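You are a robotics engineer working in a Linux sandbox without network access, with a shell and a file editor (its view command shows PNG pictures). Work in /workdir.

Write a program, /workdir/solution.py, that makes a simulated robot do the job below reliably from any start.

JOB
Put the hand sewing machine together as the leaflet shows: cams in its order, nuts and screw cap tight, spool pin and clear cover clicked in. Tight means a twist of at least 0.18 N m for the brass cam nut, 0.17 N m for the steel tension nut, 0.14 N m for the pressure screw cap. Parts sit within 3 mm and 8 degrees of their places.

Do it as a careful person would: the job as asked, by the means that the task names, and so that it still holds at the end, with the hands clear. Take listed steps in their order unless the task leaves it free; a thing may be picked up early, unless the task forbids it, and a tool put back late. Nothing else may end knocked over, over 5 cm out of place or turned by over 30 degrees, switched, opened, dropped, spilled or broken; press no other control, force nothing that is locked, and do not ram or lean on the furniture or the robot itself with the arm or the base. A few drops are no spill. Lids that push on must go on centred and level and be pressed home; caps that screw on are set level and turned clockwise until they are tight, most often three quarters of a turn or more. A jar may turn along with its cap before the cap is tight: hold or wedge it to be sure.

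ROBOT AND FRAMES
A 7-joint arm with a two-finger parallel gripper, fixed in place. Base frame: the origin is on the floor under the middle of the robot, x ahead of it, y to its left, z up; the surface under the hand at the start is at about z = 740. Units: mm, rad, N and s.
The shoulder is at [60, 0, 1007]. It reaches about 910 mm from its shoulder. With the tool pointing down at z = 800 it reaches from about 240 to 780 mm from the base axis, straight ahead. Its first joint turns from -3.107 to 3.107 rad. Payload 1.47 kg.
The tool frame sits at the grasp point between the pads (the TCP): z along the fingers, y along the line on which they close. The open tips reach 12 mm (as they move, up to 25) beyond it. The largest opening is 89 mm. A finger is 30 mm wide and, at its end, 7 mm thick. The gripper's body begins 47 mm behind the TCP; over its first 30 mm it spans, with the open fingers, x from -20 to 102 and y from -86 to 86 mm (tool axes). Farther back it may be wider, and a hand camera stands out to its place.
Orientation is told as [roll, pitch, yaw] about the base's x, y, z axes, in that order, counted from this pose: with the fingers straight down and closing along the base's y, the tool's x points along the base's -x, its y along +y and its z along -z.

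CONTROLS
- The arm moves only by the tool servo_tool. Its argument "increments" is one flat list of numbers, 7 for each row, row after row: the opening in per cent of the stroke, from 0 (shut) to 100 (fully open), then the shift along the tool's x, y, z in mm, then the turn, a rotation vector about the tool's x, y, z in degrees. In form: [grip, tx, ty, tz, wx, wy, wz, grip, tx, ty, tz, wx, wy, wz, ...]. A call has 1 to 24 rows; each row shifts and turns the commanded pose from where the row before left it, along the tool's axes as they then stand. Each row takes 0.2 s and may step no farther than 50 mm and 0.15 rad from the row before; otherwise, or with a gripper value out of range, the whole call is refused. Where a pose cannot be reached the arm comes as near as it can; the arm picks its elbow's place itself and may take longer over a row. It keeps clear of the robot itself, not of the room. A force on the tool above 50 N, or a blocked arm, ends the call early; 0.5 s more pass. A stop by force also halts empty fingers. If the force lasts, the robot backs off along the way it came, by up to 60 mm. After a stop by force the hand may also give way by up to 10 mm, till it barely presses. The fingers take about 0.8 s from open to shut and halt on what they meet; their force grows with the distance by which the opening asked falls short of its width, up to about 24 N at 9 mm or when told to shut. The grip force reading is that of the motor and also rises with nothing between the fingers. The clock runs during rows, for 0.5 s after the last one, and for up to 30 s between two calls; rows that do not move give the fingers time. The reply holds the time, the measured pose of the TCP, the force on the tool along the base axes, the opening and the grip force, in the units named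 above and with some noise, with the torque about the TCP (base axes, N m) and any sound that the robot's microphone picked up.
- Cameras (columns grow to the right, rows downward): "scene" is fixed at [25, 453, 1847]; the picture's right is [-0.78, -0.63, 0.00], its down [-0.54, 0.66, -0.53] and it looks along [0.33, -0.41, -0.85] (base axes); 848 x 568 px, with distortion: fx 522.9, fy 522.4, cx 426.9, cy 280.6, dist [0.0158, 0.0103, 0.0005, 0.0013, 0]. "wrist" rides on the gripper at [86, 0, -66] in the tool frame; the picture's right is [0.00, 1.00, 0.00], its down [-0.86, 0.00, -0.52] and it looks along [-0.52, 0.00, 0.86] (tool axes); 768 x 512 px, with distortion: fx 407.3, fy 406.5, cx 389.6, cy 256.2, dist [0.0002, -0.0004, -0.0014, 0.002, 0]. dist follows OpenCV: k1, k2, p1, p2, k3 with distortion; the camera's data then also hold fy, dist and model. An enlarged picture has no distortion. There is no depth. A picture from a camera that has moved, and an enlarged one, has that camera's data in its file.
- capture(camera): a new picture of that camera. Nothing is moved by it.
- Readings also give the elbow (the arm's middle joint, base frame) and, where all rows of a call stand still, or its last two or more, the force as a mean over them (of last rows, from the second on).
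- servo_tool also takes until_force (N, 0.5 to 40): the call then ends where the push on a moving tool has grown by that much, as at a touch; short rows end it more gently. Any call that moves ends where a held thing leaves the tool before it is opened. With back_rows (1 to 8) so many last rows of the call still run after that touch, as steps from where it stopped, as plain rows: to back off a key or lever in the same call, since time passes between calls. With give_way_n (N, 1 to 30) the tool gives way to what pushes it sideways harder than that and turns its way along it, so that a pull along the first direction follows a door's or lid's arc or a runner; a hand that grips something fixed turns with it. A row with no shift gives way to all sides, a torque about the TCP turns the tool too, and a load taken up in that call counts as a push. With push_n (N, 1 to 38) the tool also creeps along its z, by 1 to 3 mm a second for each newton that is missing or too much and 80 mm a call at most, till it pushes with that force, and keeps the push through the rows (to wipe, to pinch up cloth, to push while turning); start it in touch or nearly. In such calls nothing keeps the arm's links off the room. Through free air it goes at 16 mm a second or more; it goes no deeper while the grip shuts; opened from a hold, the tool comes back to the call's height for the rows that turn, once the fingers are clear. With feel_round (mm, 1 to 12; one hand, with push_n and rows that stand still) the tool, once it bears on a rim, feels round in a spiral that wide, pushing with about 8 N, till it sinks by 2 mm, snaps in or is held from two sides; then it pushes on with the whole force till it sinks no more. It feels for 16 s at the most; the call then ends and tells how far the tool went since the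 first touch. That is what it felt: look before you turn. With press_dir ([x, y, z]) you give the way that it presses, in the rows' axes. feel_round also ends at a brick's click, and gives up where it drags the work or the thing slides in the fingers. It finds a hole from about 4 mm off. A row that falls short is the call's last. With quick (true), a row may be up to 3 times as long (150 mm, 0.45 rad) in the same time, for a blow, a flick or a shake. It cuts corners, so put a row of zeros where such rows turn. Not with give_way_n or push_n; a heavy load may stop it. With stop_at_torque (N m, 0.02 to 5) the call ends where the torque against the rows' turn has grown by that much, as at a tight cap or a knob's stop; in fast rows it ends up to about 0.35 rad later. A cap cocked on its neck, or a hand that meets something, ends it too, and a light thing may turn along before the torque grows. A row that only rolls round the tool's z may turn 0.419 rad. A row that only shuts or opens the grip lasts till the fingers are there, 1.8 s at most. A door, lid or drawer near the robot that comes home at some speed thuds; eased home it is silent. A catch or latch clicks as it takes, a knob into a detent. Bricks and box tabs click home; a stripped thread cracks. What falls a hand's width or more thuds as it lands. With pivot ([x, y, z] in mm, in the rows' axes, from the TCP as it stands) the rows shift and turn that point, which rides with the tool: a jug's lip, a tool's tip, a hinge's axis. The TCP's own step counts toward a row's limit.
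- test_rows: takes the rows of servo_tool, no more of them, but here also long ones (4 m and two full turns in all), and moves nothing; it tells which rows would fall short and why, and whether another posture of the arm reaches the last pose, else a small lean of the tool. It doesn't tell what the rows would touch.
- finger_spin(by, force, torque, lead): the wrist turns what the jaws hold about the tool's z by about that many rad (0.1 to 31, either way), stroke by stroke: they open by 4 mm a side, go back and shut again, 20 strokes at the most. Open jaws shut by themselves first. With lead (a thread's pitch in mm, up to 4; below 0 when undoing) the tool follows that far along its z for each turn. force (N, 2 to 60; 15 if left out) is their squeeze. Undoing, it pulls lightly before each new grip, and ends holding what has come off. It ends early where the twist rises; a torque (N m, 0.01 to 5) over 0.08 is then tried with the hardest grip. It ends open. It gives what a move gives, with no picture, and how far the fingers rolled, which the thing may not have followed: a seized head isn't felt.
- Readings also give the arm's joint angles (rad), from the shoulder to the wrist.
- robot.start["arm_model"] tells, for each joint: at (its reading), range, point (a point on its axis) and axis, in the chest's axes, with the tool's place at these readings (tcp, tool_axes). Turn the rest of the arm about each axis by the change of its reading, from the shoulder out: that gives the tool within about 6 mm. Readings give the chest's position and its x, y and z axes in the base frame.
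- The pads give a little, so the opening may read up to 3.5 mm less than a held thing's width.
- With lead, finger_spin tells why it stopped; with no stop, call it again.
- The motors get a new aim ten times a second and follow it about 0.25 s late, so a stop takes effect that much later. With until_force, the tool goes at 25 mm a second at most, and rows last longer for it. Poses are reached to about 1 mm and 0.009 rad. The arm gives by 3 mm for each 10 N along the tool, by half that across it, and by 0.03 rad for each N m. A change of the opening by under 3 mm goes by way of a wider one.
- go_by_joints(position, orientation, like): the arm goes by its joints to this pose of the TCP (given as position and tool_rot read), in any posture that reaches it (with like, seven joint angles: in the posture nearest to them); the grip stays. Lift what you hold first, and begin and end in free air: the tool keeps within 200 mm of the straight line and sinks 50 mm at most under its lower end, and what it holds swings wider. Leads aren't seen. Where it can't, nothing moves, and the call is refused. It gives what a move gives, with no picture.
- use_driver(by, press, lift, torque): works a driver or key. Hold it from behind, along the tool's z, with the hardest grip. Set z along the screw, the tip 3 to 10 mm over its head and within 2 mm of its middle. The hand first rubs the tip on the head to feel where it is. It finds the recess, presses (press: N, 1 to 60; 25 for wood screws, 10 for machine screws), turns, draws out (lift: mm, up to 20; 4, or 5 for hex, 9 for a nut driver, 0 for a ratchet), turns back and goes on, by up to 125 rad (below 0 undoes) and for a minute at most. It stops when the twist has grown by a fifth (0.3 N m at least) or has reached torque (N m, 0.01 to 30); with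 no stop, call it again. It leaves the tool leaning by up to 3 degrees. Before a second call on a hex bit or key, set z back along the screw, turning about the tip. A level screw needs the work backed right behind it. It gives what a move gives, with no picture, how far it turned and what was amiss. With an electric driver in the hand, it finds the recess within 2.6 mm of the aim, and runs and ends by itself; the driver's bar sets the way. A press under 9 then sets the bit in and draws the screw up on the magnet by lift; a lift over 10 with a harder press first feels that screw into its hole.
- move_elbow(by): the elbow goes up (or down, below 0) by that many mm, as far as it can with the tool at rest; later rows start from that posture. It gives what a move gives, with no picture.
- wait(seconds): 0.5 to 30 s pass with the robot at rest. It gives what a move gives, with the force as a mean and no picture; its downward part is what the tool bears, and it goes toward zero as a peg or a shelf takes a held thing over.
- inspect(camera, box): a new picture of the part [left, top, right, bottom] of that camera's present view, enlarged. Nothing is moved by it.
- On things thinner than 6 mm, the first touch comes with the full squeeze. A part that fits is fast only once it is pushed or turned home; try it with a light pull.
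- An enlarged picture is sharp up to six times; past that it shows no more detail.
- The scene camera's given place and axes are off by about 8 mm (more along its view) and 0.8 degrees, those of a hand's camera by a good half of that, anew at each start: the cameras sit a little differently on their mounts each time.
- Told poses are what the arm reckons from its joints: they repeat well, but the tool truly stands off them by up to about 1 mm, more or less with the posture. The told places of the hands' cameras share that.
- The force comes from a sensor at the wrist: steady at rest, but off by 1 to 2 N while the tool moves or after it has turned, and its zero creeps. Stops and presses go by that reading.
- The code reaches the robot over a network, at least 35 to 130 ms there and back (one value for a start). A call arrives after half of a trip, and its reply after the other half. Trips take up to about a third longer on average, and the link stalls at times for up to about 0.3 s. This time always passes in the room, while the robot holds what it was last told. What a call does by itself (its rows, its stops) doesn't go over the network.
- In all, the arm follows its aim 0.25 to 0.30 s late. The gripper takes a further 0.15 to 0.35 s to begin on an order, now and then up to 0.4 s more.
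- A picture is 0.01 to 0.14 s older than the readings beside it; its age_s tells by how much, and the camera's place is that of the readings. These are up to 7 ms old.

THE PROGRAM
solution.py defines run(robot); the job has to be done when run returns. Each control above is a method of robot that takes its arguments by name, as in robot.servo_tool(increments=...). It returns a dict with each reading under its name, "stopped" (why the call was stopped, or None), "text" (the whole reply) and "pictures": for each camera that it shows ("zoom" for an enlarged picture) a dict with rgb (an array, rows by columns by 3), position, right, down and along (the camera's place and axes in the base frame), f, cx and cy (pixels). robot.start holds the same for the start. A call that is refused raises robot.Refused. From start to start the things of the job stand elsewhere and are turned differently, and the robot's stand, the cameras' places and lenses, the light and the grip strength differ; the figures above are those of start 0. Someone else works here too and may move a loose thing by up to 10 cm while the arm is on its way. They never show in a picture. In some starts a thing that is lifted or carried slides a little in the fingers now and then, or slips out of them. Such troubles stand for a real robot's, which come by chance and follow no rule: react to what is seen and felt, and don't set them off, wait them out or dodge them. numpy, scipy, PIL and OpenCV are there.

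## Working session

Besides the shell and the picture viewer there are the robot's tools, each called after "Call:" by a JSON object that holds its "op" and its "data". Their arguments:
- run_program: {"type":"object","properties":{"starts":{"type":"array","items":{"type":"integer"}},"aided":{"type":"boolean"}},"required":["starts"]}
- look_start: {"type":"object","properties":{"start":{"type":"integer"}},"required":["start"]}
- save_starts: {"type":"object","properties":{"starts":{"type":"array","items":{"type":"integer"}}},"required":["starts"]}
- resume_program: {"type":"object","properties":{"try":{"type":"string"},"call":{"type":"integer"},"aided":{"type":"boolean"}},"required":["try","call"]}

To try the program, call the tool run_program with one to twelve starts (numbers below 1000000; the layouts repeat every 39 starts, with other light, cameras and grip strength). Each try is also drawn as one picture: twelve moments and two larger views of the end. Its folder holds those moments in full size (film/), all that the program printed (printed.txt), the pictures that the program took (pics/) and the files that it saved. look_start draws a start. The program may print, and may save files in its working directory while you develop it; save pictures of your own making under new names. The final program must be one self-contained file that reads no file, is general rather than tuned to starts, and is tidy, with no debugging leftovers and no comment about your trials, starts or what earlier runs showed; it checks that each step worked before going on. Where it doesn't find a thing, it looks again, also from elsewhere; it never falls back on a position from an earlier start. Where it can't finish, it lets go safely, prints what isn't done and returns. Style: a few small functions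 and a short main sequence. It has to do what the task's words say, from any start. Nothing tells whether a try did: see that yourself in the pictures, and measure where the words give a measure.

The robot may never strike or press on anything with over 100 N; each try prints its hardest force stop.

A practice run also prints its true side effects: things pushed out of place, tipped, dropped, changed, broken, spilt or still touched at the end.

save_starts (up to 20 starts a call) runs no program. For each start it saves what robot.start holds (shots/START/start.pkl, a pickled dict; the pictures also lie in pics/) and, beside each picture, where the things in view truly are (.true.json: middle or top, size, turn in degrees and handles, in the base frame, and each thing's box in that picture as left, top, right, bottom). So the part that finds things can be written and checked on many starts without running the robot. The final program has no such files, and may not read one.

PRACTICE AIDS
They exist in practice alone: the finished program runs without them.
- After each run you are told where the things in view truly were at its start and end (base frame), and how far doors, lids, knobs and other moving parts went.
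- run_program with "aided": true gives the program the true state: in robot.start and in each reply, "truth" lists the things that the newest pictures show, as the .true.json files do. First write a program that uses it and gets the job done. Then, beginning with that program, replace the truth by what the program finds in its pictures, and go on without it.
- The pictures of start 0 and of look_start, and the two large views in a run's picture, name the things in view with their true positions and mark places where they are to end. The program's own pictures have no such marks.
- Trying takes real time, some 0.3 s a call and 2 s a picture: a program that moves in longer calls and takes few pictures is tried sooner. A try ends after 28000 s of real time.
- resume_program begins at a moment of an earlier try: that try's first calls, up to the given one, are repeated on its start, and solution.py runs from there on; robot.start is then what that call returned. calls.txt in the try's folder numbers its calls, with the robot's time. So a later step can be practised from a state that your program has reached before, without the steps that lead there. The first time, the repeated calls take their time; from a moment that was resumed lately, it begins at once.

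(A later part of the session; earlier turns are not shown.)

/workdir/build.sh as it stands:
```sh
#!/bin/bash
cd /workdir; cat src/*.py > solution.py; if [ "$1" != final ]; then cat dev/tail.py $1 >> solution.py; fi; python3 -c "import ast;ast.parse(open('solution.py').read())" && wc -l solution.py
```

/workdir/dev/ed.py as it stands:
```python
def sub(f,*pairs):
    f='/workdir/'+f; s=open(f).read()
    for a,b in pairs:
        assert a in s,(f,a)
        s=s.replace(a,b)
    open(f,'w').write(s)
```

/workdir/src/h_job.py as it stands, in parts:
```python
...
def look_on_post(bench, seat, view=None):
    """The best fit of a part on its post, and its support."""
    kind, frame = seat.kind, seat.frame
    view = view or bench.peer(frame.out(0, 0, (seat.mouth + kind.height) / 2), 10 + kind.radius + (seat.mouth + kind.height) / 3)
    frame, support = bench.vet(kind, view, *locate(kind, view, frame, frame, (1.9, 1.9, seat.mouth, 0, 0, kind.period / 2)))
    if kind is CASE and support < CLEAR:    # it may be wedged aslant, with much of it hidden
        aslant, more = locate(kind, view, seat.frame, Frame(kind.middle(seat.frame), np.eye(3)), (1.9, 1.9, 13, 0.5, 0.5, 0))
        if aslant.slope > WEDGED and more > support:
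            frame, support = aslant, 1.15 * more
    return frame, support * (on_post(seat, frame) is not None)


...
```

```bash
cd /workdir; grep -v "^ *[0-9.]* #[0-9]*    \. " runs/042_start1001/log.txt | cut -c1-230 | head -70; echo; grep -n "" runs/042_start1001/log.txt | sed -n 18,50p | cut -c1-260
```

```text
 442.9 #30      astray [-1.1 -1.5  0.8] deg 0.1
 464.8 #45 STUDY [535.5 132.4 740.4] -90.12 [ 81.6   5.1 -51.1] ['b', 'y', 'r', 'w', 'g']
 484.1 #49 LOC 1 examine tension disc d [-0.3  0.2 -0. ] rot [ 0. -0.  0.] sup 0.05 truth-fit [ 43.  183.9   8.5] tilt 0 cpu 0.1
 487.5 #52 LOC 2 examine tension disc d [-1.   2.3  0. ] rot [0. 0. 0.] sup 0.89 truth-fit [ 1.3  0.1 -0.5] tilt 0 cpu 0.1
 490.9 #55 LOC 3 examine thread spool d [-0.2 -0.4  0. ] rot [ 0. -0.  0.] sup 0.89 truth-fit [ 0.8  0.5 -0.4] tilt 0 cpu 0.1
 493.5 #58 LOC 4 examine crank handle d [1.  7.4 0. ] rot [-0.  0. -0.] sup 0.75 truth-fit [0.5 0.8 0.4] tilt 90 cpu 0.2
 497.1 #61 LOC 5 examine brass cam nut d [-0.5  0.4  0. ] rot [-0.  0.  0.] sup 0.69 truth-fit [1.1 1.3 0.1] tilt 0 cpu 0.1
 499.9 #64 LOC 6 examine clear cover d [-1.5 -0.7 -0. ] rot [ 0. -0. -0.] sup 0.67 truth-fit [ 0.9  1.2 -0.4] tilt 0 cpu 0.1
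 504.2 #68 LOC 7 examine bobbin case d [-1.9 -9.  -0. ] rot [-0.  0. -0.] sup 0.38  cpu 0.1
 510.9 #73 LOC 8 examine bobbin case d [-0.3 -3.3  0. ] rot [ 0. -0.  0.] sup 0.36  cpu 0.1
 512.9 #74      astray [-0.8 -2.2 -0.2] deg 0.4
 514.4 #75      astray [-0.9 -2.1 -0.1] deg 0.2
 515.6 #77 LOC 9 examine bobbin case d [ 0.1 -0.   0. ] rot [ 0. -0.  0.] sup 0.24  cpu 0.1
 521.2 #81 LOC 10 examine bobbin case d [-3.8  3.4 -0. ] rot [-0.  0.  0.] sup 0.29  cpu 0.1
 523.9 #84 LOC 11 examine bobbin case d [-2.1  4.3 -0. ] rot [-0. -0. -0.] sup 0.28  cpu 0.1
 525.8 #85      astray [ 1.6 -1.5 -0.7] deg 0.2
 526.9 #87 LOC 12 examine bobbin case d [-6.1 11.8 -0. ] rot [0. 0. 0.] sup 0.21  cpu 0.1
 528.9 #88      astray [ 1.6 -1.7  0.5] deg 0.2
 533.9 #92 LOC 13 examine tension disc d [-1.1  2.1  0. ] rot [ 0. -0.  0.] sup 0.91 truth-fit [ 1.4  0.2 -0.5] tilt 0 cpu 0.1
 538.6 #96 LOC 14 examine spool pin d [ 0.3 -1.2  0. ] rot [ 0. -0.  0.] sup 0.66 truth-fit [ 0.2  1.  -1.4] tilt 0 cpu 0.1
 540.3 #97      astray [-1.8 -1.7 -0.2] deg 0.1
 541.5 #99 LOC 15 examine spool felt d [-0.6 -0.1  0. ] rot [-0.  0.  0.] sup 0.96 truth-fit [ 0.8  1.6 -0.9] tilt 0 cpu 0.1
 544.5 #102 LOC 16 examine steel tension nut d [-0.5 -0.3 -0. ] rot [ 0. -0. -0.] sup 0.77 truth-fit [0.5 1.2 0.1] tilt 0 cpu 0.1
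 550.6 #106 LOC 17 examine screw cap d [ 0.4 -0.1 -0. ] rot [ 0. -0. -0.] sup 0.79 truth-fit [-1.1  2.   0.1] tilt 0 cpu 0.1
 554.0 #109 LOC 18 examine yellow cam d [ 0.3 -0.3  0. ] rot [-0.  -0.  -0.2] sup 0.94 truth-fit [-1.5  1.1 -0.4] tilt 0 cpu 0.5
 557.3 #112 LOC 19 examine cover plate d [ 1.5 -0.7 -0. ] rot [-0.   0.  -0.4] sup 0.83 truth-fit [-1.2  0.9 -0.4] tilt 0 cpu 0.4
 561.3 #115 LOC 20 examine white cam d [ 0.6 -0.7  0. ] rot [-0. -0. -0.] sup 0.96 truth-fit [-1.8  1.3 -0.4] tilt 0 cpu 0.5
 564.4 #118 LOC 21 examine bobbin d [-0.6 -1.3 -0. ] rot [ 0.  0. -0.] sup 0.94 truth-fit [-1.4  1.7  0.1] tilt 0 cpu 0.1
 567.0 #121 LOC 22 examine green cam d [-0.  -1.2 -0. ] rot [ 0.  -0.   1.2] sup 0.95 truth-fit [-2.1  1.8 -0.4] tilt 0 cpu 0.6
 571.1 #124 LOC 23 examine blue cam d [ 0.6 -0.5  0. ] rot [-0. -0. -1.] sup 0.95 truth-fit [-1.9  1.  -0.4] tilt 0 cpu 0.5
 576.8 #128 LOC 24 examine spring cup d [-1.1  0.9  0. ] rot [0. 0. 0.] sup 0.90 truth-fit [-0.7  0.2 -0.5] tilt 0 cpu 0.1
 581.4 #132 LOC 25 examine red cam d [-1.8  0.6  0. ] rot [-0.   0.   2.1] sup 0.93 truth-fit [-0.6  0.5 -0.4] tilt 0 cpu 0.5
 581.4 #132 STOCK [('blue cam', [-429.0, -18.0]), ('green cam', [-328.0, -31.0]), ('red cam', [-445.0, -190.0]), ('white cam', [-348.0, 34.0]), ('yellow cam', [-349.0, 97.0]), ('bobbin case', None), ('bobbin', [-268.0, -72.0]), ('
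 581.4 #132 === STEP bobbin case real 169
 586.1 #135 LOC 26 look_on_post bobbin case d [0.3 0.3 9.3] rot [-0. -0. -0.] sup 0.30 truth-fit [-1.4 -1.1 -1.3] tilt 27 cpu 0.1
 586.1 #135 LOC 27 look_on_post bobbin case d [0.4 2.9 9.9] rot [26.2 -0.4 -0. ] sup 0.78 truth-fit [-1.1  1.6 -1.1] tilt 27 cpu 1.5
 600.1 #140      astray [-0.   0.5  4.1] deg 0.1
 601.4 #141      astray [ 0.1 -0.7 -4.5] deg 0.2
 606.6 #145 LOC 28 look_on_post bobbin case d [-0.2  0.1 -0.4] rot [-0. -0.  0.] sup 0.77 truth-fit [-0.9 -0.9 -0.6] tilt 0 cpu 0.1
 606.6 #145 === STEP bobbin real 191
 606.6 #145 PLAN bobbin [-267.7  -71.6    9. ] zaxis 1.0 h -0.08 lean 0.29 -> h 1.06 lean 0.29 foot [10.   0.  31.9] cpu 1.8
 614.6 #149 LOC 29 sight bobbin d [-0.5  0.2 -0. ] rot [-0.  0. -0.] sup 0.90 truth-fit [-0.9  1.5  0.1] tilt 0 cpu 0.1
 621.2 #152 ROUTE top 122 len 224 cpu 0.6
 624.9 #154 LOC 30 feel_hold bobbin d [-0.4 -0.1  0.8] rot [-0.   0.5  0. ] sup 0.82 truth-fit [ 2.1  1.  -1.6] tilt 2 cpu 0.1
 626.0 #155      lift 21.5 xy [-0.2 -0.2]
 627.5 #156      lift 7.1 xy [-0.2 -0.3]
 631.2 #160 LOC 31 look_on_post bobbin d [-0.3 -0.5 -1. ] rot [ 0. -0.  0.] sup 0.71 truth-fit [-1.9 -1.3  0.1] tilt 0 cpu 0.0
 631.2 #160 === STEP cover plate real 213
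 631.2 #160 PLAN cover plate [-112.3 -200.5   -0. ] zaxis 1.0 h 0.31 lean 0.29 -> h 0.53 lean 0.29 foot [11.6  0.  35.6] cpu 1.8
 640.3 #165 LOC 32 sight cover plate d [-0.7  1.1  0. ] rot [-0.  0. -0.] sup 0.81 truth-fit [-0.5 -0.3 -0.4] tilt 0 cpu 0.1
 648.1 #169 ROUTE top 131 len 377 cpu 0.5
 652.3 #171 LOC 33 feel_hold cover plate d [-0.4 -0.1  0.2] rot [-0.   0.1  0.4] sup 0.87 truth-fit [ 0.5  2.  -1.3] tilt 0 cpu 0.2
 655.3 #174      lift 14.1 xy [-0.9 -0.4]
 657.0 #175      lift -0.3 xy [-0.6 -0.3]
 660.9 #179 LOC 34 look_on_post cover plate d [-0.3 -1.1 -1.4] rot [0.  0.  0.1] sup 0.70 truth-fit [-0.9  0.3  0.2] tilt 0 cpu 0.1
 663.1 #180 END real 242 ['blue cam', 'green cam', 'red cam', 'white cam', 'yellow cam', 'brass cam nut', 'clear cover', 'tension disc', 'tension disc', 'spring cup', 'screw cap', 'steel tension nut', 'spool pin', 'spool felt', 't

18: 436.4 #24    . go_by 0  [ 365.4  238.5 1171.9] F [ 0.  -0.1 -1.1] Tz 0.01 w 88.9 0.0 j [ 0.7 -0.3 -0.   1.8  0.   1.6 -0. ] | 
19: 437.5 #25    . wait 0 {'seconds': 0.5} [ 365.3  238.4 1171.5] F [-0.6 -0.1 -0.9] Tz 0.01 w 88.9 0.1 j [ 0.7 -0.3 -0.   1.8  0.   1.6 -0. ] | 
20: 440.2 #27    . go_by 0  [ 672.3  321.5 1144.7] F [ 0.7  0.5 -1.7] Tz -0.01 w 88.9 0.0 j [ 0.5  0.4  0.   1.3 -0.   0.9 -0. ] | 
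21: 441.3 #28    . wait 0 {'seconds': 0.5} [ 672.3  321.4 1144.7] F [ 0.8  0.5 -1.6] Tz 0.0 w 88.9 0.1 j [ 0.5  0.4  0.   1.3 -0.   0.9 -0. ] | 
22: 442.9 #30    . go_by 0  [ 667.7   16.2 1145.2] F [ 0.7 -0.3 -1.7] Tz -0.02 w 88.9 0.2 j [ 0.1  0.  -0.1  1.7  0.   0.9 -0. ] | 
23: 442.9 #30      astray [-1.1 -1.5  0.8] deg 0.1
24: 444.1 #31    . wait 0 {'seconds': 0.5} [ 667.9   17.9 1144.5] F [ 1.   0.6 -1.5] Tz -0.04 w 88.9 0.0 j [ 0.1  0.  -0.1  1.7 -0.   0.9  0. ] | 
25: 446.9 #33    . go_by 0  [ 348.1   -9.  1171.4] F [-0.5  0.1 -1.5] Tz 0.0 w 88.9 0.1 j [-0.  -0.6 -0.   2.  -0.   1.7  0. ] | 
26: 448.0 #34    . wait 0 {'seconds': 0.5} [ 348.1   -9.  1171.4] F [-0.3  0.4 -1.1] Tz 0.0 w 88.9 0.0 j [-0.  -0.6 -0.   2.  -0.   1.7  0. ] | 
27: 450.5 #36    . go_by 0  [ 443.5 -251.4 1150.6] F [ 0.4  0.8 -1.3] Tz -0.05 w 88.9 0.1 j [-0.6 -0.4  0.   2.   0.   1.1  0. ] | 
28: 451.6 #37    . wait 0 {'seconds': 0.5} [ 443.7 -251.3 1150.7] F [ 0.4  0.7 -1.5] Tz -0.04 w 88.9 0.1 j [-0.6 -0.4  0.   2.   0.   1.1  0. ] | 
29: 453.9 #39    . go_by 0  [ 602.7 -264.4 1144.9] F [ 1.4  0.7 -1.6] Tz -0.09 w 88.9 0.2 j [-0.5  0.   0.1  1.7 -0.   0.9  0. ] | 
30: 455.1 #40    . wait 0 {'seconds': 0.5} [ 602.8 -264.3 1144.9] F [ 1.1  0.6 -1.8] Tz -0.08 w 88.9 0.1 j [-0.5  0.   0.1  1.7 -0.   0.9  0. ] | 
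31: 463.6 #42    . go_by 0  [ 553.1 -297.3 1152. ] F [ 2.  1. -2.] Tz -0.13 w 88.9 0.1 j [-0.2 -0.2 -0.4  2.   0.8  0.7 -1.1] | 
32: 464.8 #43    . wait 0 {'seconds': 0.5} [ 553.  -297.4 1152.1] F [ 2.   1.  -2.1] Tz -0.12 w 88.9 0.1 j [-0.2 -0.2 -0.4  2.   0.8  0.7 -1.1] | 
33: 464.8 #45 STUDY [535.5 132.4 740.4] -90.12 [ 81.6   5.1 -51.1] ['b', 'y', 'r', 'w', 'g']
34: 481.3 #46    . go_by 0  [ 436.3 -222.3 1138.3] F [ 1.8  0.9 -1.8] Tz -0.15 w 88.9 0.2 j [-0.5 -0.7 -0.1  2.5  0.2  0.5 -0.3] | 
35: 482.9 #47    . go_by 0  [ 317.4 -149.  1124. ] F [ 1.7  1.1 -1.6] Tz -0.2 w 88.9 0.1 j [-0.4 -1.2  0.   2.7 -0.2  1.   0.4] | 
36: 484.1 #48    . wait 0 {'seconds': 0.5} [ 317.7 -149.1 1124.3] F [ 1.9  0.9 -1.5] Tz -0.21 w 88.9 0.1 j [-0.4 -1.2  0.   2.7 -0.2  1.   0.4] | 
37: 484.1 #49 LOC 1 examine tension disc d [-0.3  0.2 -0. ] rot [ 0. -0.  0.] sup 0.05 truth-fit [ 43.  183.9   8.5] tilt 0 cpu 0.1
38: 486.4 #50    . go_by 0  [ 382.6 -325.9 1148.7] F [ 0.3 -0.2 -1.5] Tz -0.01 w 88.9 0.0 j [-0.8 -0.2 -0.   1.8  0.   1.4 -0.2] | 
39: 487.5 #51    . wait 0 {'seconds': 0.5} [ 382.6 -325.1 1148.9] F [ 0.2  0.3 -1.3] Tz -0.01 w 88.9 0.1 j [-0.8 -0.2 -0.   1.8  0.   1.4 -0.2] | 
40: 487.5 #52 LOC 2 examine tension disc d [-1.   2.3  0. ] rot [0. 0. 0.] sup 0.89 truth-fit [ 1.3  0.1 -0.5] tilt 0 cpu 0.1
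41: 489.8 #53    . go_by 0  [ 322.6 -120.6 1125.3] F [ 1.6  0.9 -1.4] Tz -0.17 w 88.9 0.0 j [-0.3 -1.2  0.   2.7 -0.2  1.   0.4] | 
42: 490.9 #54    . wait 0 {'seconds': 0.5} [ 322.8 -120.8 1125.6] F [ 1.6  0.9 -1.4] Tz -0.17 w 88.9 0.1 j [-0.3 -1.2  0.   2.7 -0.2  1.   0.4] | 
43: 490.9 #55 LOC 3 examine thread spool d [-0.2 -0.4  0. ] rot [ 0. -0.  0.] sup 0.89 truth-fit [ 0.8  0.5 -0.4] tilt 0 cpu 0.1
44: 492.3 #56    . go_by 0  [ 347.7  -62.9 1127. ] F [ 1.4  1.1 -1.7] Tz -0.14 w 88.9 0.0 j [-0.1 -1.1  0.   2.6 -0.2  1.1  0.4] | 
45: 493.5 #57    . wait 0 {'seconds': 0.5} [ 347.6  -63.3 1127.1] F [ 1.7  0.6 -1.9] Tz -0.12 w 88.9 0.0 j [-0.1 -1.1  0.   2.6 -0.2  1.1  0.4] | 
46: 493.5 #58 LOC 4 examine crank handle d [1.  7.4 0. ] rot [-0.  0. -0.] sup 0.75 truth-fit [0.5 0.8 0.4] tilt 90 cpu 0.2
47: 496.0 #59    . go_by 0  [ 588.3 -133.9 1127.8] F [ 1.4  0.8 -1.7] Tz -0.1 w 88.9 0.1 j [-0.3 -0.2  0.1  2.  -0.1  0.8  0.3] | 
48: 497.1 #60    . wait 0 {'seconds': 0.5} [ 588.2 -133.7 1128. ] F [ 1.1  1.  -1.5] Tz -0.12 w 88.9 0.1 j [-0.3 -0.2  0.1  2.  -0.1  0.8  0.3] | 
49: 497.1 #61 LOC 5 examine brass cam nut d [-0.5  0.4  0. ] rot [-0.  0.  0.] sup 0.69 truth-fit [1.1 1.3 0.1] tilt 0 cpu 0.1
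50: 498.8 #62    . go_by 0  [ 470.9  -64.9 1128.7] F [ 1.7  0.9 -1.8] Tz -0.1 w 88.9 0.0 j [-0.2 -0.6  0.1  2.4 -0.1  0.9  0.3] | 
```

```bash
cd /workdir; grep -n "LIKELY, \|CLEAR" src/d_parts.py | head -3; export OMP_NUM_THREADS=1; ./build.sh final; awk 'length>130' solution.py | wc -l; grep -n "log(\|pickle\|open(" solution.py; python3 -m pyflakes solution.py 2>&1 | head
```

```text
7:LIKELY, FAIR, CLEAR, SURE = 0.33, 0.42, 0.55, 0.65  # shares of a part's edges that a picture must bear out
1547 solution.py
0
539:    red, green, blue = np.moveaxis(np.log(np.asarray(colours) + 4.0), -1, 0)
673:    logs = cv2.GaussianBlur(np.log(colours + 8), (0, 0), blur)
python3.13: No module named pyflakes
```

```bash
cd /workdir; export OMP_NUM_THREADS=1; python3 - <<'EOF'
import sys; sys.path.insert(0,'dev')
from ed import sub
sub('src/h_job.py',("frame, support = aslant, 1.15 * more","frame, support = aslant, more"))
EOF
./build.sh final; rm -rf old/src_043; cp -r src old/src_043; cp solution.py old/solution_043.py
```

```text
1547 solution.py
```

Call:
{"op": "run_program", "data": {"starts": [1005,1006,1007,1008]}}

```text
start 1005: the program ran to its end; ended at 1092 s after 694 calls; force stops 0; side effects: none; picture: runs/043_start1005/film.png
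truly, at the start (base frame, mm): bobbin case middle [412.0, 479.0, 747.0], turned 26.0 degrees; orange bobbin middle [327.0, 471.0, 746.0], turned 15.0 degrees; bobbin cover plate middle [500.0, 302.0, 758.0], turned -83.0 degrees; blue stitch cam middle [467.0, 402.0, 753.0], turned -15.0 degrees; yellow stitch cam middle [633.0, 382.0, 753.0], turned -90.0 degrees; red stitch cam middle [401.0, 305.0, 753.0], turned -157.0 degrees; white stitch cam middle [534.0, 490.0, 744.0], turned 88.0 degrees; green stitch cam middle [798.0, 122.0, 744.0], turned 140.0 degrees; tension disc middle [370.0, -306.0, 758.0], turned -92.0 degrees; tension disc middle [434.0, -308.0, 758.0], turned -92.0 degrees; spring cup middle [377.0, -30.0, 748.0], turned 152.0 degrees; red spool felt middle [498.0, -309.0, 758.0], turned -92.0 degrees; teal thread spool middle [627.0, -328.0, 777.0], turned 1.0 degrees; wooden crank handle middle [368.0, -390.0, 761.0], turned 91.0 degrees; brass cam nut middle [562.0, -311.0, 755.0], turned -92.0 degrees; clear cam cover middle [496.0, -393.0, 779.0], turned -92.0 degrees
truly, at the end (base frame, mm): bobbin cover plate middle [531.0, 167.0, 803.0], turned -90.0 degrees; blue stitch cam middle [535.0, -87.0, 969.0], turned 180.0 degrees; yellow stitch cam middle [535.0, -87.0, 977.0], turned -90.0 degrees; red stitch cam middle [535.0, -87.0, 985.0], turned -180.0 degrees; white stitch cam middle [535.0, -87.0, 993.0], turned -1.0 degrees; green stitch cam middle [535.0, -87.0, 1001.0], turned 90.0 degrees; tension disc middle [535.0, 42.0, 967.0], turned -42.0 degrees; tension disc middle [535.0, 42.0, 972.0], turned -41.0 degrees; spring cup middle [535.0, 42.0, 983.0], turned 171.0 degrees; red spool felt middle [535.0, -20.0, 967.0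], turned -103.0 degrees; teal thread spool middle [535.0, -20.0, 998.0], turned 32.0 degrees; wooden crank handle middle [477.0, -188.0, 879.0], turned -1.0 degrees; brass cam nut middle [535.0, -87.0, 1011.0], turned -92.0 degrees; clear cam cover middle [535.0, -87.0, 996.0], turned -61.0 degrees; steel tension nut middle [535.0, 42.0, 997.0], turned 86.0 degrees; pressure screw cap middle [535.0, 102.0, 977.0], turned -175.0 degrees
trying again: the bobbin case is not in the fingers
brass cam nut: 0.32 N m
screw cap: 0.42 N m
steel tension nut: 0.31 N m
the machine is put together

start 1006: the program ran to its end; ended at 1132 s after 726 calls; force stops 0; side effects: none; picture: runs/043_start1006/film.png
truly, at the start (base frame, mm): bobbin case middle [350.0, 406.0, 756.0], turned 114.0 degrees; orange bobbin middle [341.0, 343.0, 755.0], turned -122.0 degrees; bobbin cover plate middle [469.0, 298.0, 758.0], turned -90.0 degrees; blue stitch cam middle [685.0, 141.0, 744.0], turned 59.0 degrees; yellow stitch cam middle [533.0, 382.0, 753.0], turned -90.0 degrees; red stitch cam middle [289.0, 292.0, 753.0], turned 12.0 degrees; white stitch cam middle [424.0, 369.0, 753.0], turned 31.0 degrees; green stitch cam middle [365.0, 483.0, 744.0], turned -63.0 degrees; tension disc middle [277.0, -298.0, 758.0], turned -90.0 degrees; tension disc middle [341.0, -298.0, 758.0], turned -90.0 degrees; spring cup middle [238.0, 215.0, 748.0], turned 61.0 degrees; red spool felt middle [405.0, -298.0, 758.0], turned -90.0 degrees; teal thread spool middle [484.0, -327.0, 777.0], turned -15.0 degrees; wooden crank handle middle [277.0, -382.0, 761.0], turned 91.0 degrees; brass cam nut middle [242.0, -17.0, 747.0], turned 72.0 degrees; clear cam cover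 middle [405.0, -382.0, 779.0], turned -90.0 degrees
truly, at the end (base frame, mm): bobbin cover plate middle [431.0, 166.0, 803.0], turned -90.0 degrees; blue stitch cam middle [435.0, -87.0, 969.0], turned 90.0 degrees; yellow stitch cam middle [435.0, -87.0, 977.0], turned -180.0 degrees; red stitch cam middle [435.0, -87.0, 985.0], turned -90.0 degrees; white stitch cam middle [435.0, -87.0, 993.0], turned 0.0 degrees; green stitch cam middle [435.0, -87.0, 1001.0], turned -90.0 degrees; tension disc middle [435.0, 42.0, 972.0], turned -24.0 degrees; spring cup middle [435.0, 42.0, 983.0], turned 21.0 degrees; red spool felt middle [435.0, -20.0, 967.0], turned -76.0 degrees; teal thread spool middle [435.0, -21.0, 998.0], turned 25.0 degrees; wooden crank handle middle [377.0, -188.0, 879.0], turned 180.0 degrees; brass cam nut middle [435.0, -87.0, 1011.0], turned 79.0 degrees; clear cam cover middle [435.0, -87.0, 996.0], turned -50.0 degrees; steel tension nut middle [435.0, 42.0, 997.0], turned -131.0 degrees; pressure screw cap middle [435.0, 102.0, 977.0], turned -86.0 degrees; hand sewing machine middle [435.0, 0.0, 878.0], turned -90.0 degrees
trying again: the yellow cam is not in the fingers
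brass cam nut: 0.32 N m
screw cap: 0.32 N m
trying again: the steel tension nut is not in the fingers
steel tension nut: 0.32 N m
the machine is put together

start 1007: the program ran to its end; ended at 986 s after 635 calls; force stops 0; side effects: none; picture: runs/043_start1007/film.png
truly, at the start (base frame, mm): bobbin case middle [321.0, 367.0, 747.0], turned 127.0 degrees; orange bobbin middle [738.0, 298.0, 746.0], turned 11.0 degrees; bobbin cover plate middle [702.0, 199.0, 749.0], turned -76.0 degrees; blue stitch cam middle [330.0, 241.0, 744.0], turned -39.0 degrees; yellow stitch cam middle [633.0, 432.0, 753.0], turned -90.0 degrees; red stitch cam middle [448.0, 532.0, 744.0], turned 132.0 degrees; white stitch cam middle [479.0, 440.0, 753.0], turned 81.0 degrees; green stitch cam middle [369.0, 535.0, 744.0], turned -80.0 degrees; tension disc middle [377.0, -248.0, 758.0], turned -90.0 degrees; tension disc middle [441.0, -248.0, 758.0], turned -90.0 degrees; spring cup middle [502.0, 333.0, 757.0], turned 75.0 degrees; red spool felt middle [505.0, -248.0, 758.0], turned -90.0 degrees; teal thread spool middle [599.0, -346.0, 777.0], turned 95.0 degrees; wooden crank handle middle [377.0, -332.0, 761.0], turned 90.0 degrees; brass cam nut middle [621.0, -292.0, 755.0], turned 158.0 degrees; clear cam cover middle [621.0, -422.0, 770.0], turned -138.0 degrees
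truly, at the end (base frame, mm): bobbin cover plate middle [531.0, 216.0, 803.0], turned -90.0 degrees; blue stitch cam middle [535.0, -37.0, 969.0], turned -90.0 degrees; yellow stitch cam middle [535.0, -37.0, 977.0], turned -90.0 degrees; red stitch cam middle [535.0, -37.0, 985.0], turned 90.0 degrees; white stitch cam middle [535.0, -37.0, 993.0], turned 0.0 degrees; green stitch cam middle [535.0, -37.0, 1001.0], turned 180.0 degrees; tension disc middle [535.0, 92.0, 972.0], turned -52.0 degrees; spring cup middle [535.0, 92.0, 983.0], turned 25.0 degrees; red spool felt middle [535.0, 30.0, 967.0], turned -11.0 degrees; teal thread spool middle [535.0, 30.0, 998.0], turned 125.0 degrees; wooden crank handle middle [477.0, -138.0, 879.0], turned -180.0 degrees; brass cam nut middle [535.0, -37.0, 1011.0], turned -157.0 degrees; clear cam cover middle [535.0, -37.0, 996.0], turned -99.0 degrees; steel tension nut middle [535.0, 92.0, 997.0], turned 106.0 degrees; pressure screw cap middle [535.0, 152.0, 977.0], turned -100.0 degrees; spool pin middle [535.0, 30.0, 992.0], turned -91.0 degrees
trying again: the brass cam nut is not in the fingers
brass cam nut: 0.35 N m
screw cap: 0.33 N m
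steel tension nut: 0.29 N m
the machine is put together

start 1008: the program ran to its end; ended at 1016 s after 630 calls; force stops 0; side effects: none; picture: runs/043_start1008/film.png
truly, at the start (base frame, mm): bobbin case middle [273.0, 465.0, 747.0], turned 24.0 degrees; orange bobbin middle [595.0, 145.0, 746.0], turned -38.0 degrees; bobbin cover plate middle [469.0, 298.0, 758.0], turned -90.0 degrees; blue stitch cam middle [236.0, 229.0, 744.0], turned -70.0 degrees; yellow stitch cam middle [533.0, 382.0, 753.0], turned -90.0 degrees; red stitch cam middle [424.0, 460.0, 744.0], turned -114.0 degrees; white stitch cam middle [355.0, 474.0, 744.0], turned 102.0 degrees; green stitch cam middle [357.0, 385.0, 753.0], turned 94.0 degrees; tension disc middle [261.0, -295.0, 758.0], turned -88.0 degrees; tension disc middle [324.0, -293.0, 758.0], turned -88.0 degrees; spring cup middle [379.0, 324.0, 757.0], turned -67.0 degrees; red spool felt middle [388.0, -290.0, 758.0], turned -88.0 degrees; teal thread spool middle [484.0, -317.0, 777.0], turned -117.0 degrees; wooden crank handle middle [263.0, -379.0, 761.0], turned 93.0 degrees; brass cam nut middle [517.0, -490.0, 747.0], turned 143.0 degrees; clear cam cover middle [391.0, -374.0, 779.0], turned -88.0 degrees
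truly, at the end (base frame, mm): bobbin cover plate middle [431.0, 166.0, 803.0], turned -90.0 degrees; blue stitch cam middle [435.0, -87.0, 969.0], turned 180.0 degrees; yellow stitch cam middle [435.0, -87.0, 977.0], turned -90.0 degrees; red stitch cam middle [435.0, -87.0, 985.0], turned 180.0 degrees; white stitch cam middle [435.0, -87.0, 993.0], turned 0.0 degrees; green stitch cam middle [435.0, -87.0, 1001.0], turned 0.0 degrees; tension disc middle [435.0, 42.0, 972.0], turned -27.0 degrees; tension disc middle [435.0, 42.0, 967.0], turned -27.0 degrees; spring cup middle [435.0, 42.0, 983.0], turned -106.0 degrees; red spool felt middle [435.0, -20.0, 967.0], turned -101.0 degrees; teal thread spool middle [435.0, -20.0, 998.0], turned -77.0 degrees; wooden crank handle middle [377.0, -188.0, 879.0], turned 180.0 degrees; brass cam nut middle [435.0, -87.0, 1011.0], turned 161.0 degrees; clear cam cover middle [435.0, -87.0, 996.0], turned -48.0 degrees; steel tension nut middle [435.0, 42.0, 997.0], turned 6.0 degrees; pressure screw cap middle [435.0, 102.0, 977.0], turned 13.0 degrees
brass cam nut: 0.29 N m
screw cap: 0.32 N m
steel tension nut: 0.25 N m
the machine is put together
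```

```bash
cd /workdir; ls runs/043_start1005/ runs/043_start1005/film; python3 - <<'EOF'
from PIL import Image
im=Image.open('runs/043_start1005/film.png'); print(im.size)
EOF
```

```text
runs/043_start1005/:
calls.txt
film
film.png
pics
printed.txt
solution.py

runs/043_start1005/film:
00_0s.png
01_34s.png
02_86s.png
03_121s.png
04_173s.png
05_239s.png
06_378s.png
07_521s.png
08_688s.png
09_805s.png
10_944s.png
11_1092s.png
(1280, 1000)
```

View /workdir/runs/043_start1006/film.png

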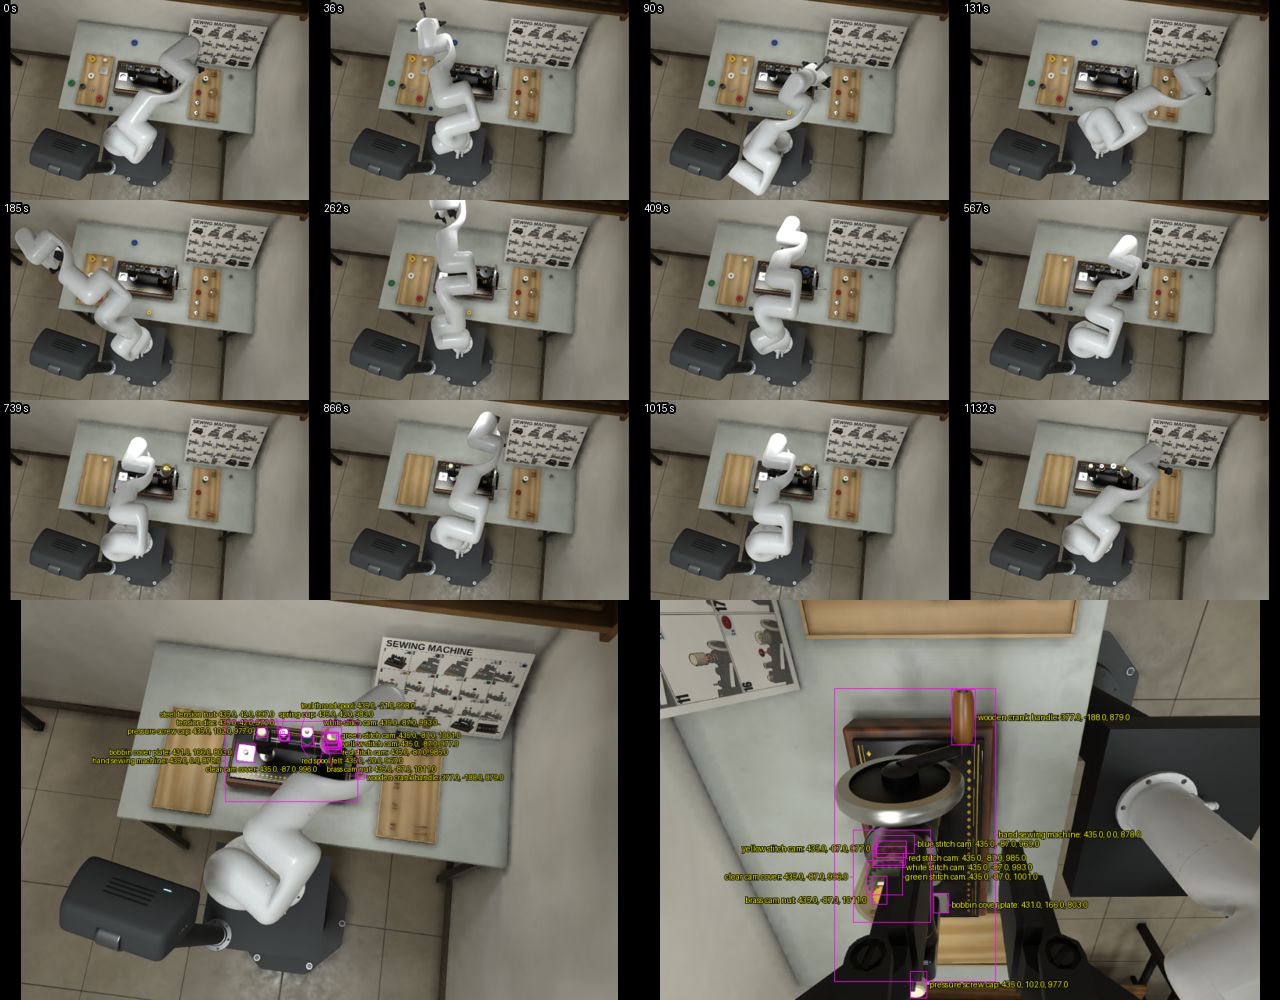

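Call:
{"op": "run_program", "data": {"starts": [1009,1010,1011,1012]}}

```text
start 1009: the program ran to its end; ended at 1019 s after 667 calls; force stops 0; side effects: none; picture: runs/044_start1009/film.png
truly, at the start (base frame, mm): bobbin case middle [329.0, 287.0, 756.0], turned 158.0 degrees; orange bobbin middle [214.0, 415.0, 746.0], turned 75.0 degrees; bobbin cover plate middle [469.0, 298.0, 758.0], turned -90.0 degrees; blue stitch cam middle [382.0, 350.0, 753.0], turned -93.0 degrees; yellow stitch cam middle [672.0, 123.0, 744.0], turned 70.0 degrees; red stitch cam middle [253.0, 476.0, 744.0], turned -76.0 degrees; white stitch cam middle [469.0, 382.0, 753.0], turned -90.0 degrees; green stitch cam middle [304.0, 375.0, 753.0], turned 48.0 degrees; tension disc middle [277.0, -298.0, 758.0], turned -90.0 degrees; tension disc middle [341.0, -298.0, 758.0], turned -90.0 degrees; spring cup middle [447.0, 466.0, 748.0], turned -55.0 degrees; red spool felt middle [405.0, -298.0, 758.0], turned -90.0 degrees; teal thread spool middle [490.0, -449.0, 768.0], turned 91.0 degrees; wooden crank handle middle [277.0, -382.0, 761.0], turned 89.0 degrees; brass cam nut middle [499.0, -284.0, 755.0], turned -60.0 degrees; clear cam cover middle [405.0, -382.0, 779.0], turned -90.0 degrees
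truly, at the end (base frame, mm): bobbin cover plate middle [431.0, 166.0, 803.0], turned -90.0 degrees; blue stitch cam middle [435.0, -87.0, 969.0], turned -180.0 degrees; yellow stitch cam middle [435.0, -87.0, 977.0], turned -1.0 degrees; red stitch cam middle [435.0, -87.0, 985.0], turned 180.0 degrees; white stitch cam middle [435.0, -87.0, 993.0], turned 180.0 degrees; green stitch cam middle [435.0, -87.0, 1001.0], turned 0.0 degrees; tension disc middle [435.0, 42.0, 967.0], turned -27.0 degrees; tension disc middle [435.0, 42.0, 972.0], turned -27.0 degrees; spring cup middle [435.0, 42.0, 983.0], turned -96.0 degrees; red spool felt middle [435.0, -20.0, 967.0], turned -99.0 degrees; teal thread spool middle [435.0, -20.0, 998.0], turned 142.0 degrees; wooden crank handle middle [377.0, -188.0, 879.0], turned 0.0 degrees; brass cam nut middle [435.0, -87.0, 1011.0], turned -28.0 degrees; clear cam cover middle [435.0, -87.0, 996.0], turned -50.0 degrees; steel tension nut middle [435.0, 42.0, 997.0], turned -36.0 degrees; pressure screw cap middle [435.0, 102.0, 977.0], turned -120.0 degrees
trying again: the yellow cam is not in the fingers
brass cam nut: 0.34 N m
screw cap: 0.42 N m
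steel tension nut: 0.33 N m
the machine is put together

start 1010: the program ran to its end; ended at 1173 s after 717 calls; force stops 0; side effects: none; picture: runs/044_start1010/film.png
truly, at the start (base frame, mm): bobbin case middle [376.0, 486.0, 747.0], turned -112.0 degrees; orange bobbin middle [300.0, 109.0, 746.0], turned -168.0 degrees; bobbin cover plate middle [708.0, 179.0, 749.0], turned -119.0 degrees; blue stitch cam middle [493.0, 478.0, 744.0], turned 98.0 degrees; yellow stitch cam middle [583.0, 382.0, 753.0], turned -90.0 degrees; red stitch cam middle [327.0, 382.0, 753.0], turned -90.0 degrees; white stitch cam middle [349.0, 284.0, 753.0], turned 151.0 degrees; green stitch cam middle [403.0, 371.0, 753.0], turned -170.0 degrees; tension disc middle [328.0, -322.0, 758.0], turned -96.0 degrees; tension disc middle [392.0, -329.0, 758.0], turned -96.0 degrees; spring cup middle [467.0, 398.0, 757.0], turned -150.0 degrees; red spool felt middle [456.0, -335.0, 758.0], turned -96.0 degrees; teal thread spool middle [534.0, -332.0, 777.0], turned 151.0 degrees; wooden crank handle middle [320.0, -406.0, 761.0], turned 84.0 degrees; brass cam nut middle [272.0, -221.0, 747.0], turned -109.0 degrees; clear cam cover middle [447.0, -419.0, 779.0], turned -96.0 degrees
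truly, at the end (base frame, mm): bobbin cover plate middle [481.0, 166.0, 803.0], turned 0.0 degrees; blue stitch cam middle [485.0, -87.0, 969.0], turned 0.0 degrees; yellow stitch cam middle [485.0, -87.0, 977.0], turned -90.0 degrees; red stitch cam middle [485.0, -87.0, 985.0], turned -90.0 degrees; white stitch cam middle [485.0, -87.0, 993.0], turned 90.0 degrees; green stitch cam middle [485.0, -87.0, 1001.0], turned 90.0 degrees; tension disc middle [486.0, 42.0, 967.0], turned -29.0 degrees; tension disc middle [485.0, 42.0, 972.0], turned -47.0 degrees; spring cup middle [485.0, 42.0, 983.0], turned 140.0 degrees; red spool felt middle [485.0, -21.0, 967.0], turned -106.0 degrees; teal thread spool middle [486.0, -20.0, 998.0], turned -169.0 degrees; wooden crank handle middle [427.0, -188.0, 879.0], turned -180.0 degrees; brass cam nut middle [485.0, -87.0, 1011.0], turned -93.0 degrees; clear cam cover middle [485.0, -87.0, 996.0], turned -56.0 degrees; steel tension nut middle [485.0, 42.0, 997.0], turned 83.0 degrees; pressure screw cap middle [485.0, 102.0, 977.0], turned 66.0 degrees
brass cam nut: 0.37 N m
trying again: the screw cap is not in the fingers
screw cap: 0.46 N m
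steel tension nut: 0.31 N m
the machine is put together

start 1011: the program ran to its end; ended at 1135 s after 681 calls; force stops 0; side effects: none; picture: runs/044_start1011/film.png
truly, at the start (base frame, mm): bobbin case middle [259.0, 135.0, 747.0], turned -23.0 degrees; orange bobbin middle [443.0, 475.0, 755.0], turned 178.0 degrees; bobbin cover plate middle [426.0, 408.0, 758.0], turned 30.0 degrees; blue stitch cam middle [354.0, 420.0, 753.0], turned 100.0 degrees; yellow stitch cam middle [679.0, 208.0, 744.0], turned -55.0 degrees; red stitch cam middle [277.0, 482.0, 753.0], turned -90.0 degrees; white stitch cam middle [361.0, 564.0, 744.0], turned 74.0 degrees; green stitch cam middle [272.0, 573.0, 744.0], turned 132.0 degrees; tension disc middle [273.0, -195.0, 758.0], turned -89.0 degrees; tension disc middle [337.0, -193.0, 758.0], turned -89.0 degrees; spring cup middle [429.0, 577.0, 748.0], turned 113.0 degrees; red spool felt middle [401.0, -192.0, 758.0], turned -89.0 degrees; teal thread spool middle [493.0, -377.0, 768.0], turned -105.0 degrees; wooden crank handle middle [275.0, -279.0, 761.0], turned 92.0 degrees; brass cam nut middle [701.0, 25.0, 747.0], turned -70.0 degrees; clear cam cover middle [403.0, -276.0, 779.0], turned -89.0 degrees
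truly, at the end (base frame, mm): bobbin cover plate middle [431.0, 266.0, 803.0], turned 90.0 degrees; blue stitch cam middle [435.0, 13.0, 969.0], turned 90.0 degrees; yellow stitch cam middle [435.0, 13.0, 977.0], turned -90.0 degrees; red stitch cam middle [435.0, 13.0, 985.0], turned -90.0 degrees; white stitch cam middle [435.0, 13.0, 993.0], turned 0.0 degrees; green stitch cam middle [435.0, 13.0, 1001.0], turned 90.0 degrees; tension disc middle [435.0, 142.0, 972.0], turned -16.0 degrees; tension disc middle [435.0, 142.0, 967.0], turned -43.0 degrees; spring cup middle [435.0, 142.0, 983.0], turned 73.0 degrees; red spool felt middle [435.0, 80.0, 967.0], turned -13.0 degrees; teal thread spool middle [435.0, 80.0, 998.0], turned -56.0 degrees; wooden crank handle middle [377.0, -88.0, 879.0], turned 0.0 degrees; brass cam nut middle [435.0, 13.0, 1011.0], turned -152.0 degrees; clear cam cover middle [435.0, 13.0, 996.0], turned -49.0 degrees; steel tension nut middle [435.0, 142.0, 997.0], turned -70.0 degrees; pressure screw cap middle [435.0, 202.0, 977.0], turned 27.0 degrees
brass cam nut: 0.34 N m
trying again: the screw cap is not in the fingers
screw cap: 0.38 N m
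steel tension nut: 0.30 N m
the machine is put together

start 1012: the program ran to its end; ended at 2105 s after 1389 calls; force stops 0; side effects: none; picture: runs/044_start1012/film.png
truly, at the start (base frame, mm): bobbin case middle [206.0, 293.0, 747.0], turned 179.0 degrees; orange bobbin middle [70.0, 613.0, 755.0], turned 174.0 degrees; bobbin cover plate middle [399.0, 628.0, 749.0], turned 159.0 degrees; blue stitch cam middle [111.0, 544.0, 753.0], turned -143.0 degrees; yellow stitch cam middle [188.0, 716.0, 753.0], turned -45.0 degrees; red stitch cam middle [-83.0, 553.0, 744.0], turned -53.0 degrees; white stitch cam middle [143.0, 670.0, 753.0], turned -45.0 degrees; green stitch cam middle [34.0, 702.0, 744.0], turned 12.0 degrees; tension disc middle [477.0, 56.0, 758.0], turned -45.0 degrees; tension disc middle [523.0, 101.0, 758.0], turned -45.0 degrees; spring cup middle [20.0, 414.0, 748.0], turned 79.0 degrees; red spool felt middle [568.0, 146.0, 758.0], turned -45.0 degrees; teal thread spool middle [672.0, 167.0, 777.0], turned 119.0 degrees; wooden crank handle middle [537.0, -4.0, 761.0], turned 62.0 degrees; brass cam nut middle [500.0, -46.0, 747.0], turned 26.0 degrees; clear cam cover middle [627.0, 87.0, 779.0], turned -45.0 degrees
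truly, at the end (base frame, mm): bobbin cover plate middle [258.0, 493.0, 803.0], turned -45.0 degrees; blue stitch cam middle [440.0, 317.0, 969.0], turned 135.0 degrees; yellow stitch cam middle [440.0, 317.0, 977.0], turned -45.0 degrees; red stitch cam middle [440.0, 317.0, 985.0], turned -135.0 degrees; white stitch cam middle [440.0, 317.0, 993.0], turned -45.0 degrees; green stitch cam middle [440.0, 317.0, 1001.0], turned -46.0 degrees; tension disc middle [349.0, 408.0, 972.0], turned 8.0 degrees; tension disc middle [349.0, 408.0, 967.0], turned -88.0 degrees; spring cup middle [349.0, 409.0, 983.0], turned 38.0 degrees; red spool felt middle [392.0, 364.0, 967.0], turned 14.0 degrees; teal thread spool middle [393.0, 364.0, 998.0], turned 155.0 degrees; wooden crank handle middle [470.0, 204.0, 879.0], turned 45.0 degrees; brass cam nut middle [440.0, 317.0, 1011.0], turned -9.0 degrees; clear cam cover middle [440.0, 317.0, 996.0], turned -15.0 degrees; steel tension nut middle [349.0, 408.0, 997.0], turned 61.0 degrees; pressure screw cap middle [306.0, 450.0, 977.0], turned -55.0 degrees
trying again: the bobbin case is not in the fingers
brass cam nut: 0.33 N m
trying again: the tension disc is not in the fingers
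trying again: the tension disc is not in the fingers
trying again: the tension disc is not where it was seen
trying again: the tension disc does not go on
trying again: the tension disc does not go on
screw cap: 0.35 N m
trying again: the steel tension nut is not where it was seen
steel tension nut: 0.31 N m
the machine is put together
```

```bash
cd /workdir; grep -n "DISC\b" src/*.py | head; sed -n 8,75p src/d_parts.py; wc -l runs/044_start1012/calls.txt; sed -n 1,3p runs/044_start1012/calls.txt | cut -c1-300; grep -n -i "heard\|thud" runs/044_start1012/calls.txt | cut -c1-250 | head -30
```

```text
src/d_parts.py:97:DISC = Kind('tension disc', [3.4, 0, 14, 0, 14, 2.8, 4.3, 4.1, 3.4, 3.2], (0, 1, 2, 3, 4), (-2, 0.5), (0.03, 0, -0.2), (9, 3),
src/d_parts.py:112:KINDS = [*CAMS, CASE, BOBBIN, PLATE, BRASS_NUT, COVER, DISC, DISC, CUP, CAP, STEEL_NUT, PIN, FELT, SPOOL, HANDLE]
src/h_job.py:80:              (DISC, (TENSION, 0, 226), 262, 8, None), (DISC, (TENSION, 0, 231), 262, 7.5, None),


class Kind:
    """The shape and look of a part. Its frame has the origin at the middle of its foot and z along its axis.

    section  its cross-section as radius, height, radius, height, ...
    creases  which corners of the section show as circles; `edges` are further edges
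    grip     the lowest and highest level for the fingertips; `width` is its width there
    colour   its tint against the table, seen from above at the radius and level `patch`
    face     what shows best from above, where that is not its top
    rests    the ways it may lie, the usual one first; `perch` is the height of the stand that it is laid out on
    period   the turn that leaves it alike, 0 if it is round"""

    def __init__(self, name, section, creases, grip, colour, patch, rests=ANY_WAY, edges=(), face=None, width=None,
                 perch=0.0, period=0.0):
        self.name, self.grip, self.colour, self.patch, self.rests = name, grip, colour, patch, rests
        self.section, self.period, self.perch = np.reshape(section, (-1, 2)).astype(float), period, perch
        self.radius, self.height = self.section.max(0)
        self.width, self.size = width or 2 * self.radius, np.hypot(self.radius, self.height / 2)
        self.edges = np.concatenate([*edges, *(rim(*self.section[k]) for k in creases)])
        self.face = self.edges[self.edges[:, 0, 2] == self.height] if face is None else np.concatenate(face)
        self.surface = np.concatenate([self.edges, *(rim(*corner) for corner in self.section)])[:, 0]
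        cells = cv2.fillPoly(np.zeros((360, 120), np.uint8), [np.int32(self.section * 4 + [0.5, 4.5])], 1)
        self.solid = cv2.erode(cells, np.ones((3, 3))) * ('clear' not in name)

    def outline(self, frame, eye):
        """The edges that show from `eye` when the part is at `frame`."""
        eye, edges = frame.into(eye), [self.edges]
        for (r0, z0), (r1, z1) in pairwise(self.section):
            grazing = (r0 + (r1 - r0) / (z1 - z0) * (eye[2] - z0)) / (np.hypot(*eye[:2]) + 1e-6) if z1 > z0 + 3 else 1
            if abs(grazing) < 1 and not (self.period and r0 > 15):
                sides = [turn(np.arctan2(eye[1], eye[0]) + sign * np.arccos(grazing)) for sign in (-1, 1)]
                edges += [line(side @ [r0, 0, z0], side @ [r1, 0, z1], int((z1 - z0) / 1.5)) for side in sides]
        edges = np.concatenate(edges)
        x, y, z = (edges[:, :1] + unit(eye - edges[:, :1]) * np.geomspace(0.7, 70, 24)[:, None]).T
        across_axis = np.maximum(abs(x), abs(y)) if self is PLATE else np.hypot(x, y)
        hidden = self.solid[np.clip(z * 4 + 4.5, 0, 359).astype(int), np.minimum(across_axis * 4 + 0.5, 119).astype(int)]
        return frame.out(edges[~hidden.any(0)])

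    def middle(self, frame):
        return frame.out(0, 0, self.height / 2)

    def foot(self, frame):
        """The point on which the part bears: the middle of what is lowest."""
        points = frame.out(self.surface)
        return np.r_[points[points[:, 2] < points[:, 2].min() + 1.5, :2].mean(0), points[:, 2].min()]

    def resting(self, place, yaw, slope, spin=0.0):
        """The part's frame when it lies at that slope with its middle over a place."""
        frame = Frame(place, (attitude(yaw, slope) * [1, -1, -1]) @ turn(spin))
        return frame.moved(place - np.r_[self.middle(frame)[:2], self.foot(frame)[2]])

    def postures(self):
        """Yaw, slope and spin for all the ways that the part may have come to lie."""
        step, steepest = 4.5 / self.size, max(*self.rests, 0.8 if self.period else 1.3)
        for slope in np.linspace(0, steepest, 2 * int(steepest / step / 2) + 3):
            yaws = np.linspace(0, 2 * np.pi, int(2 * np.pi * np.sin(slope) / step) + 1, endpoint=False)
            yield from product(yaws, [slope], np.arange(0, self.period or step, step))

    def bulk(self, frame):
        """The obstacles that the part makes."""
        middle = Frame(self.middle(frame), turn(frame.yaw))
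        if not frame.upright:
            return [Block(middle, self.height / 2, self.radius, self.radius)]
        return [Block(middle, 0, 0, self.height / 2, self.width / 2)] + [Block(frame, 25, 25, 6)] * (self is PLATE)


def cam(name, lobes, colour):
1389 runs/044_start1012/calls.txt
1 4.4 s servo_tool
2 5.6 s go_by_joints
3 7.1 s go_by_joints
```

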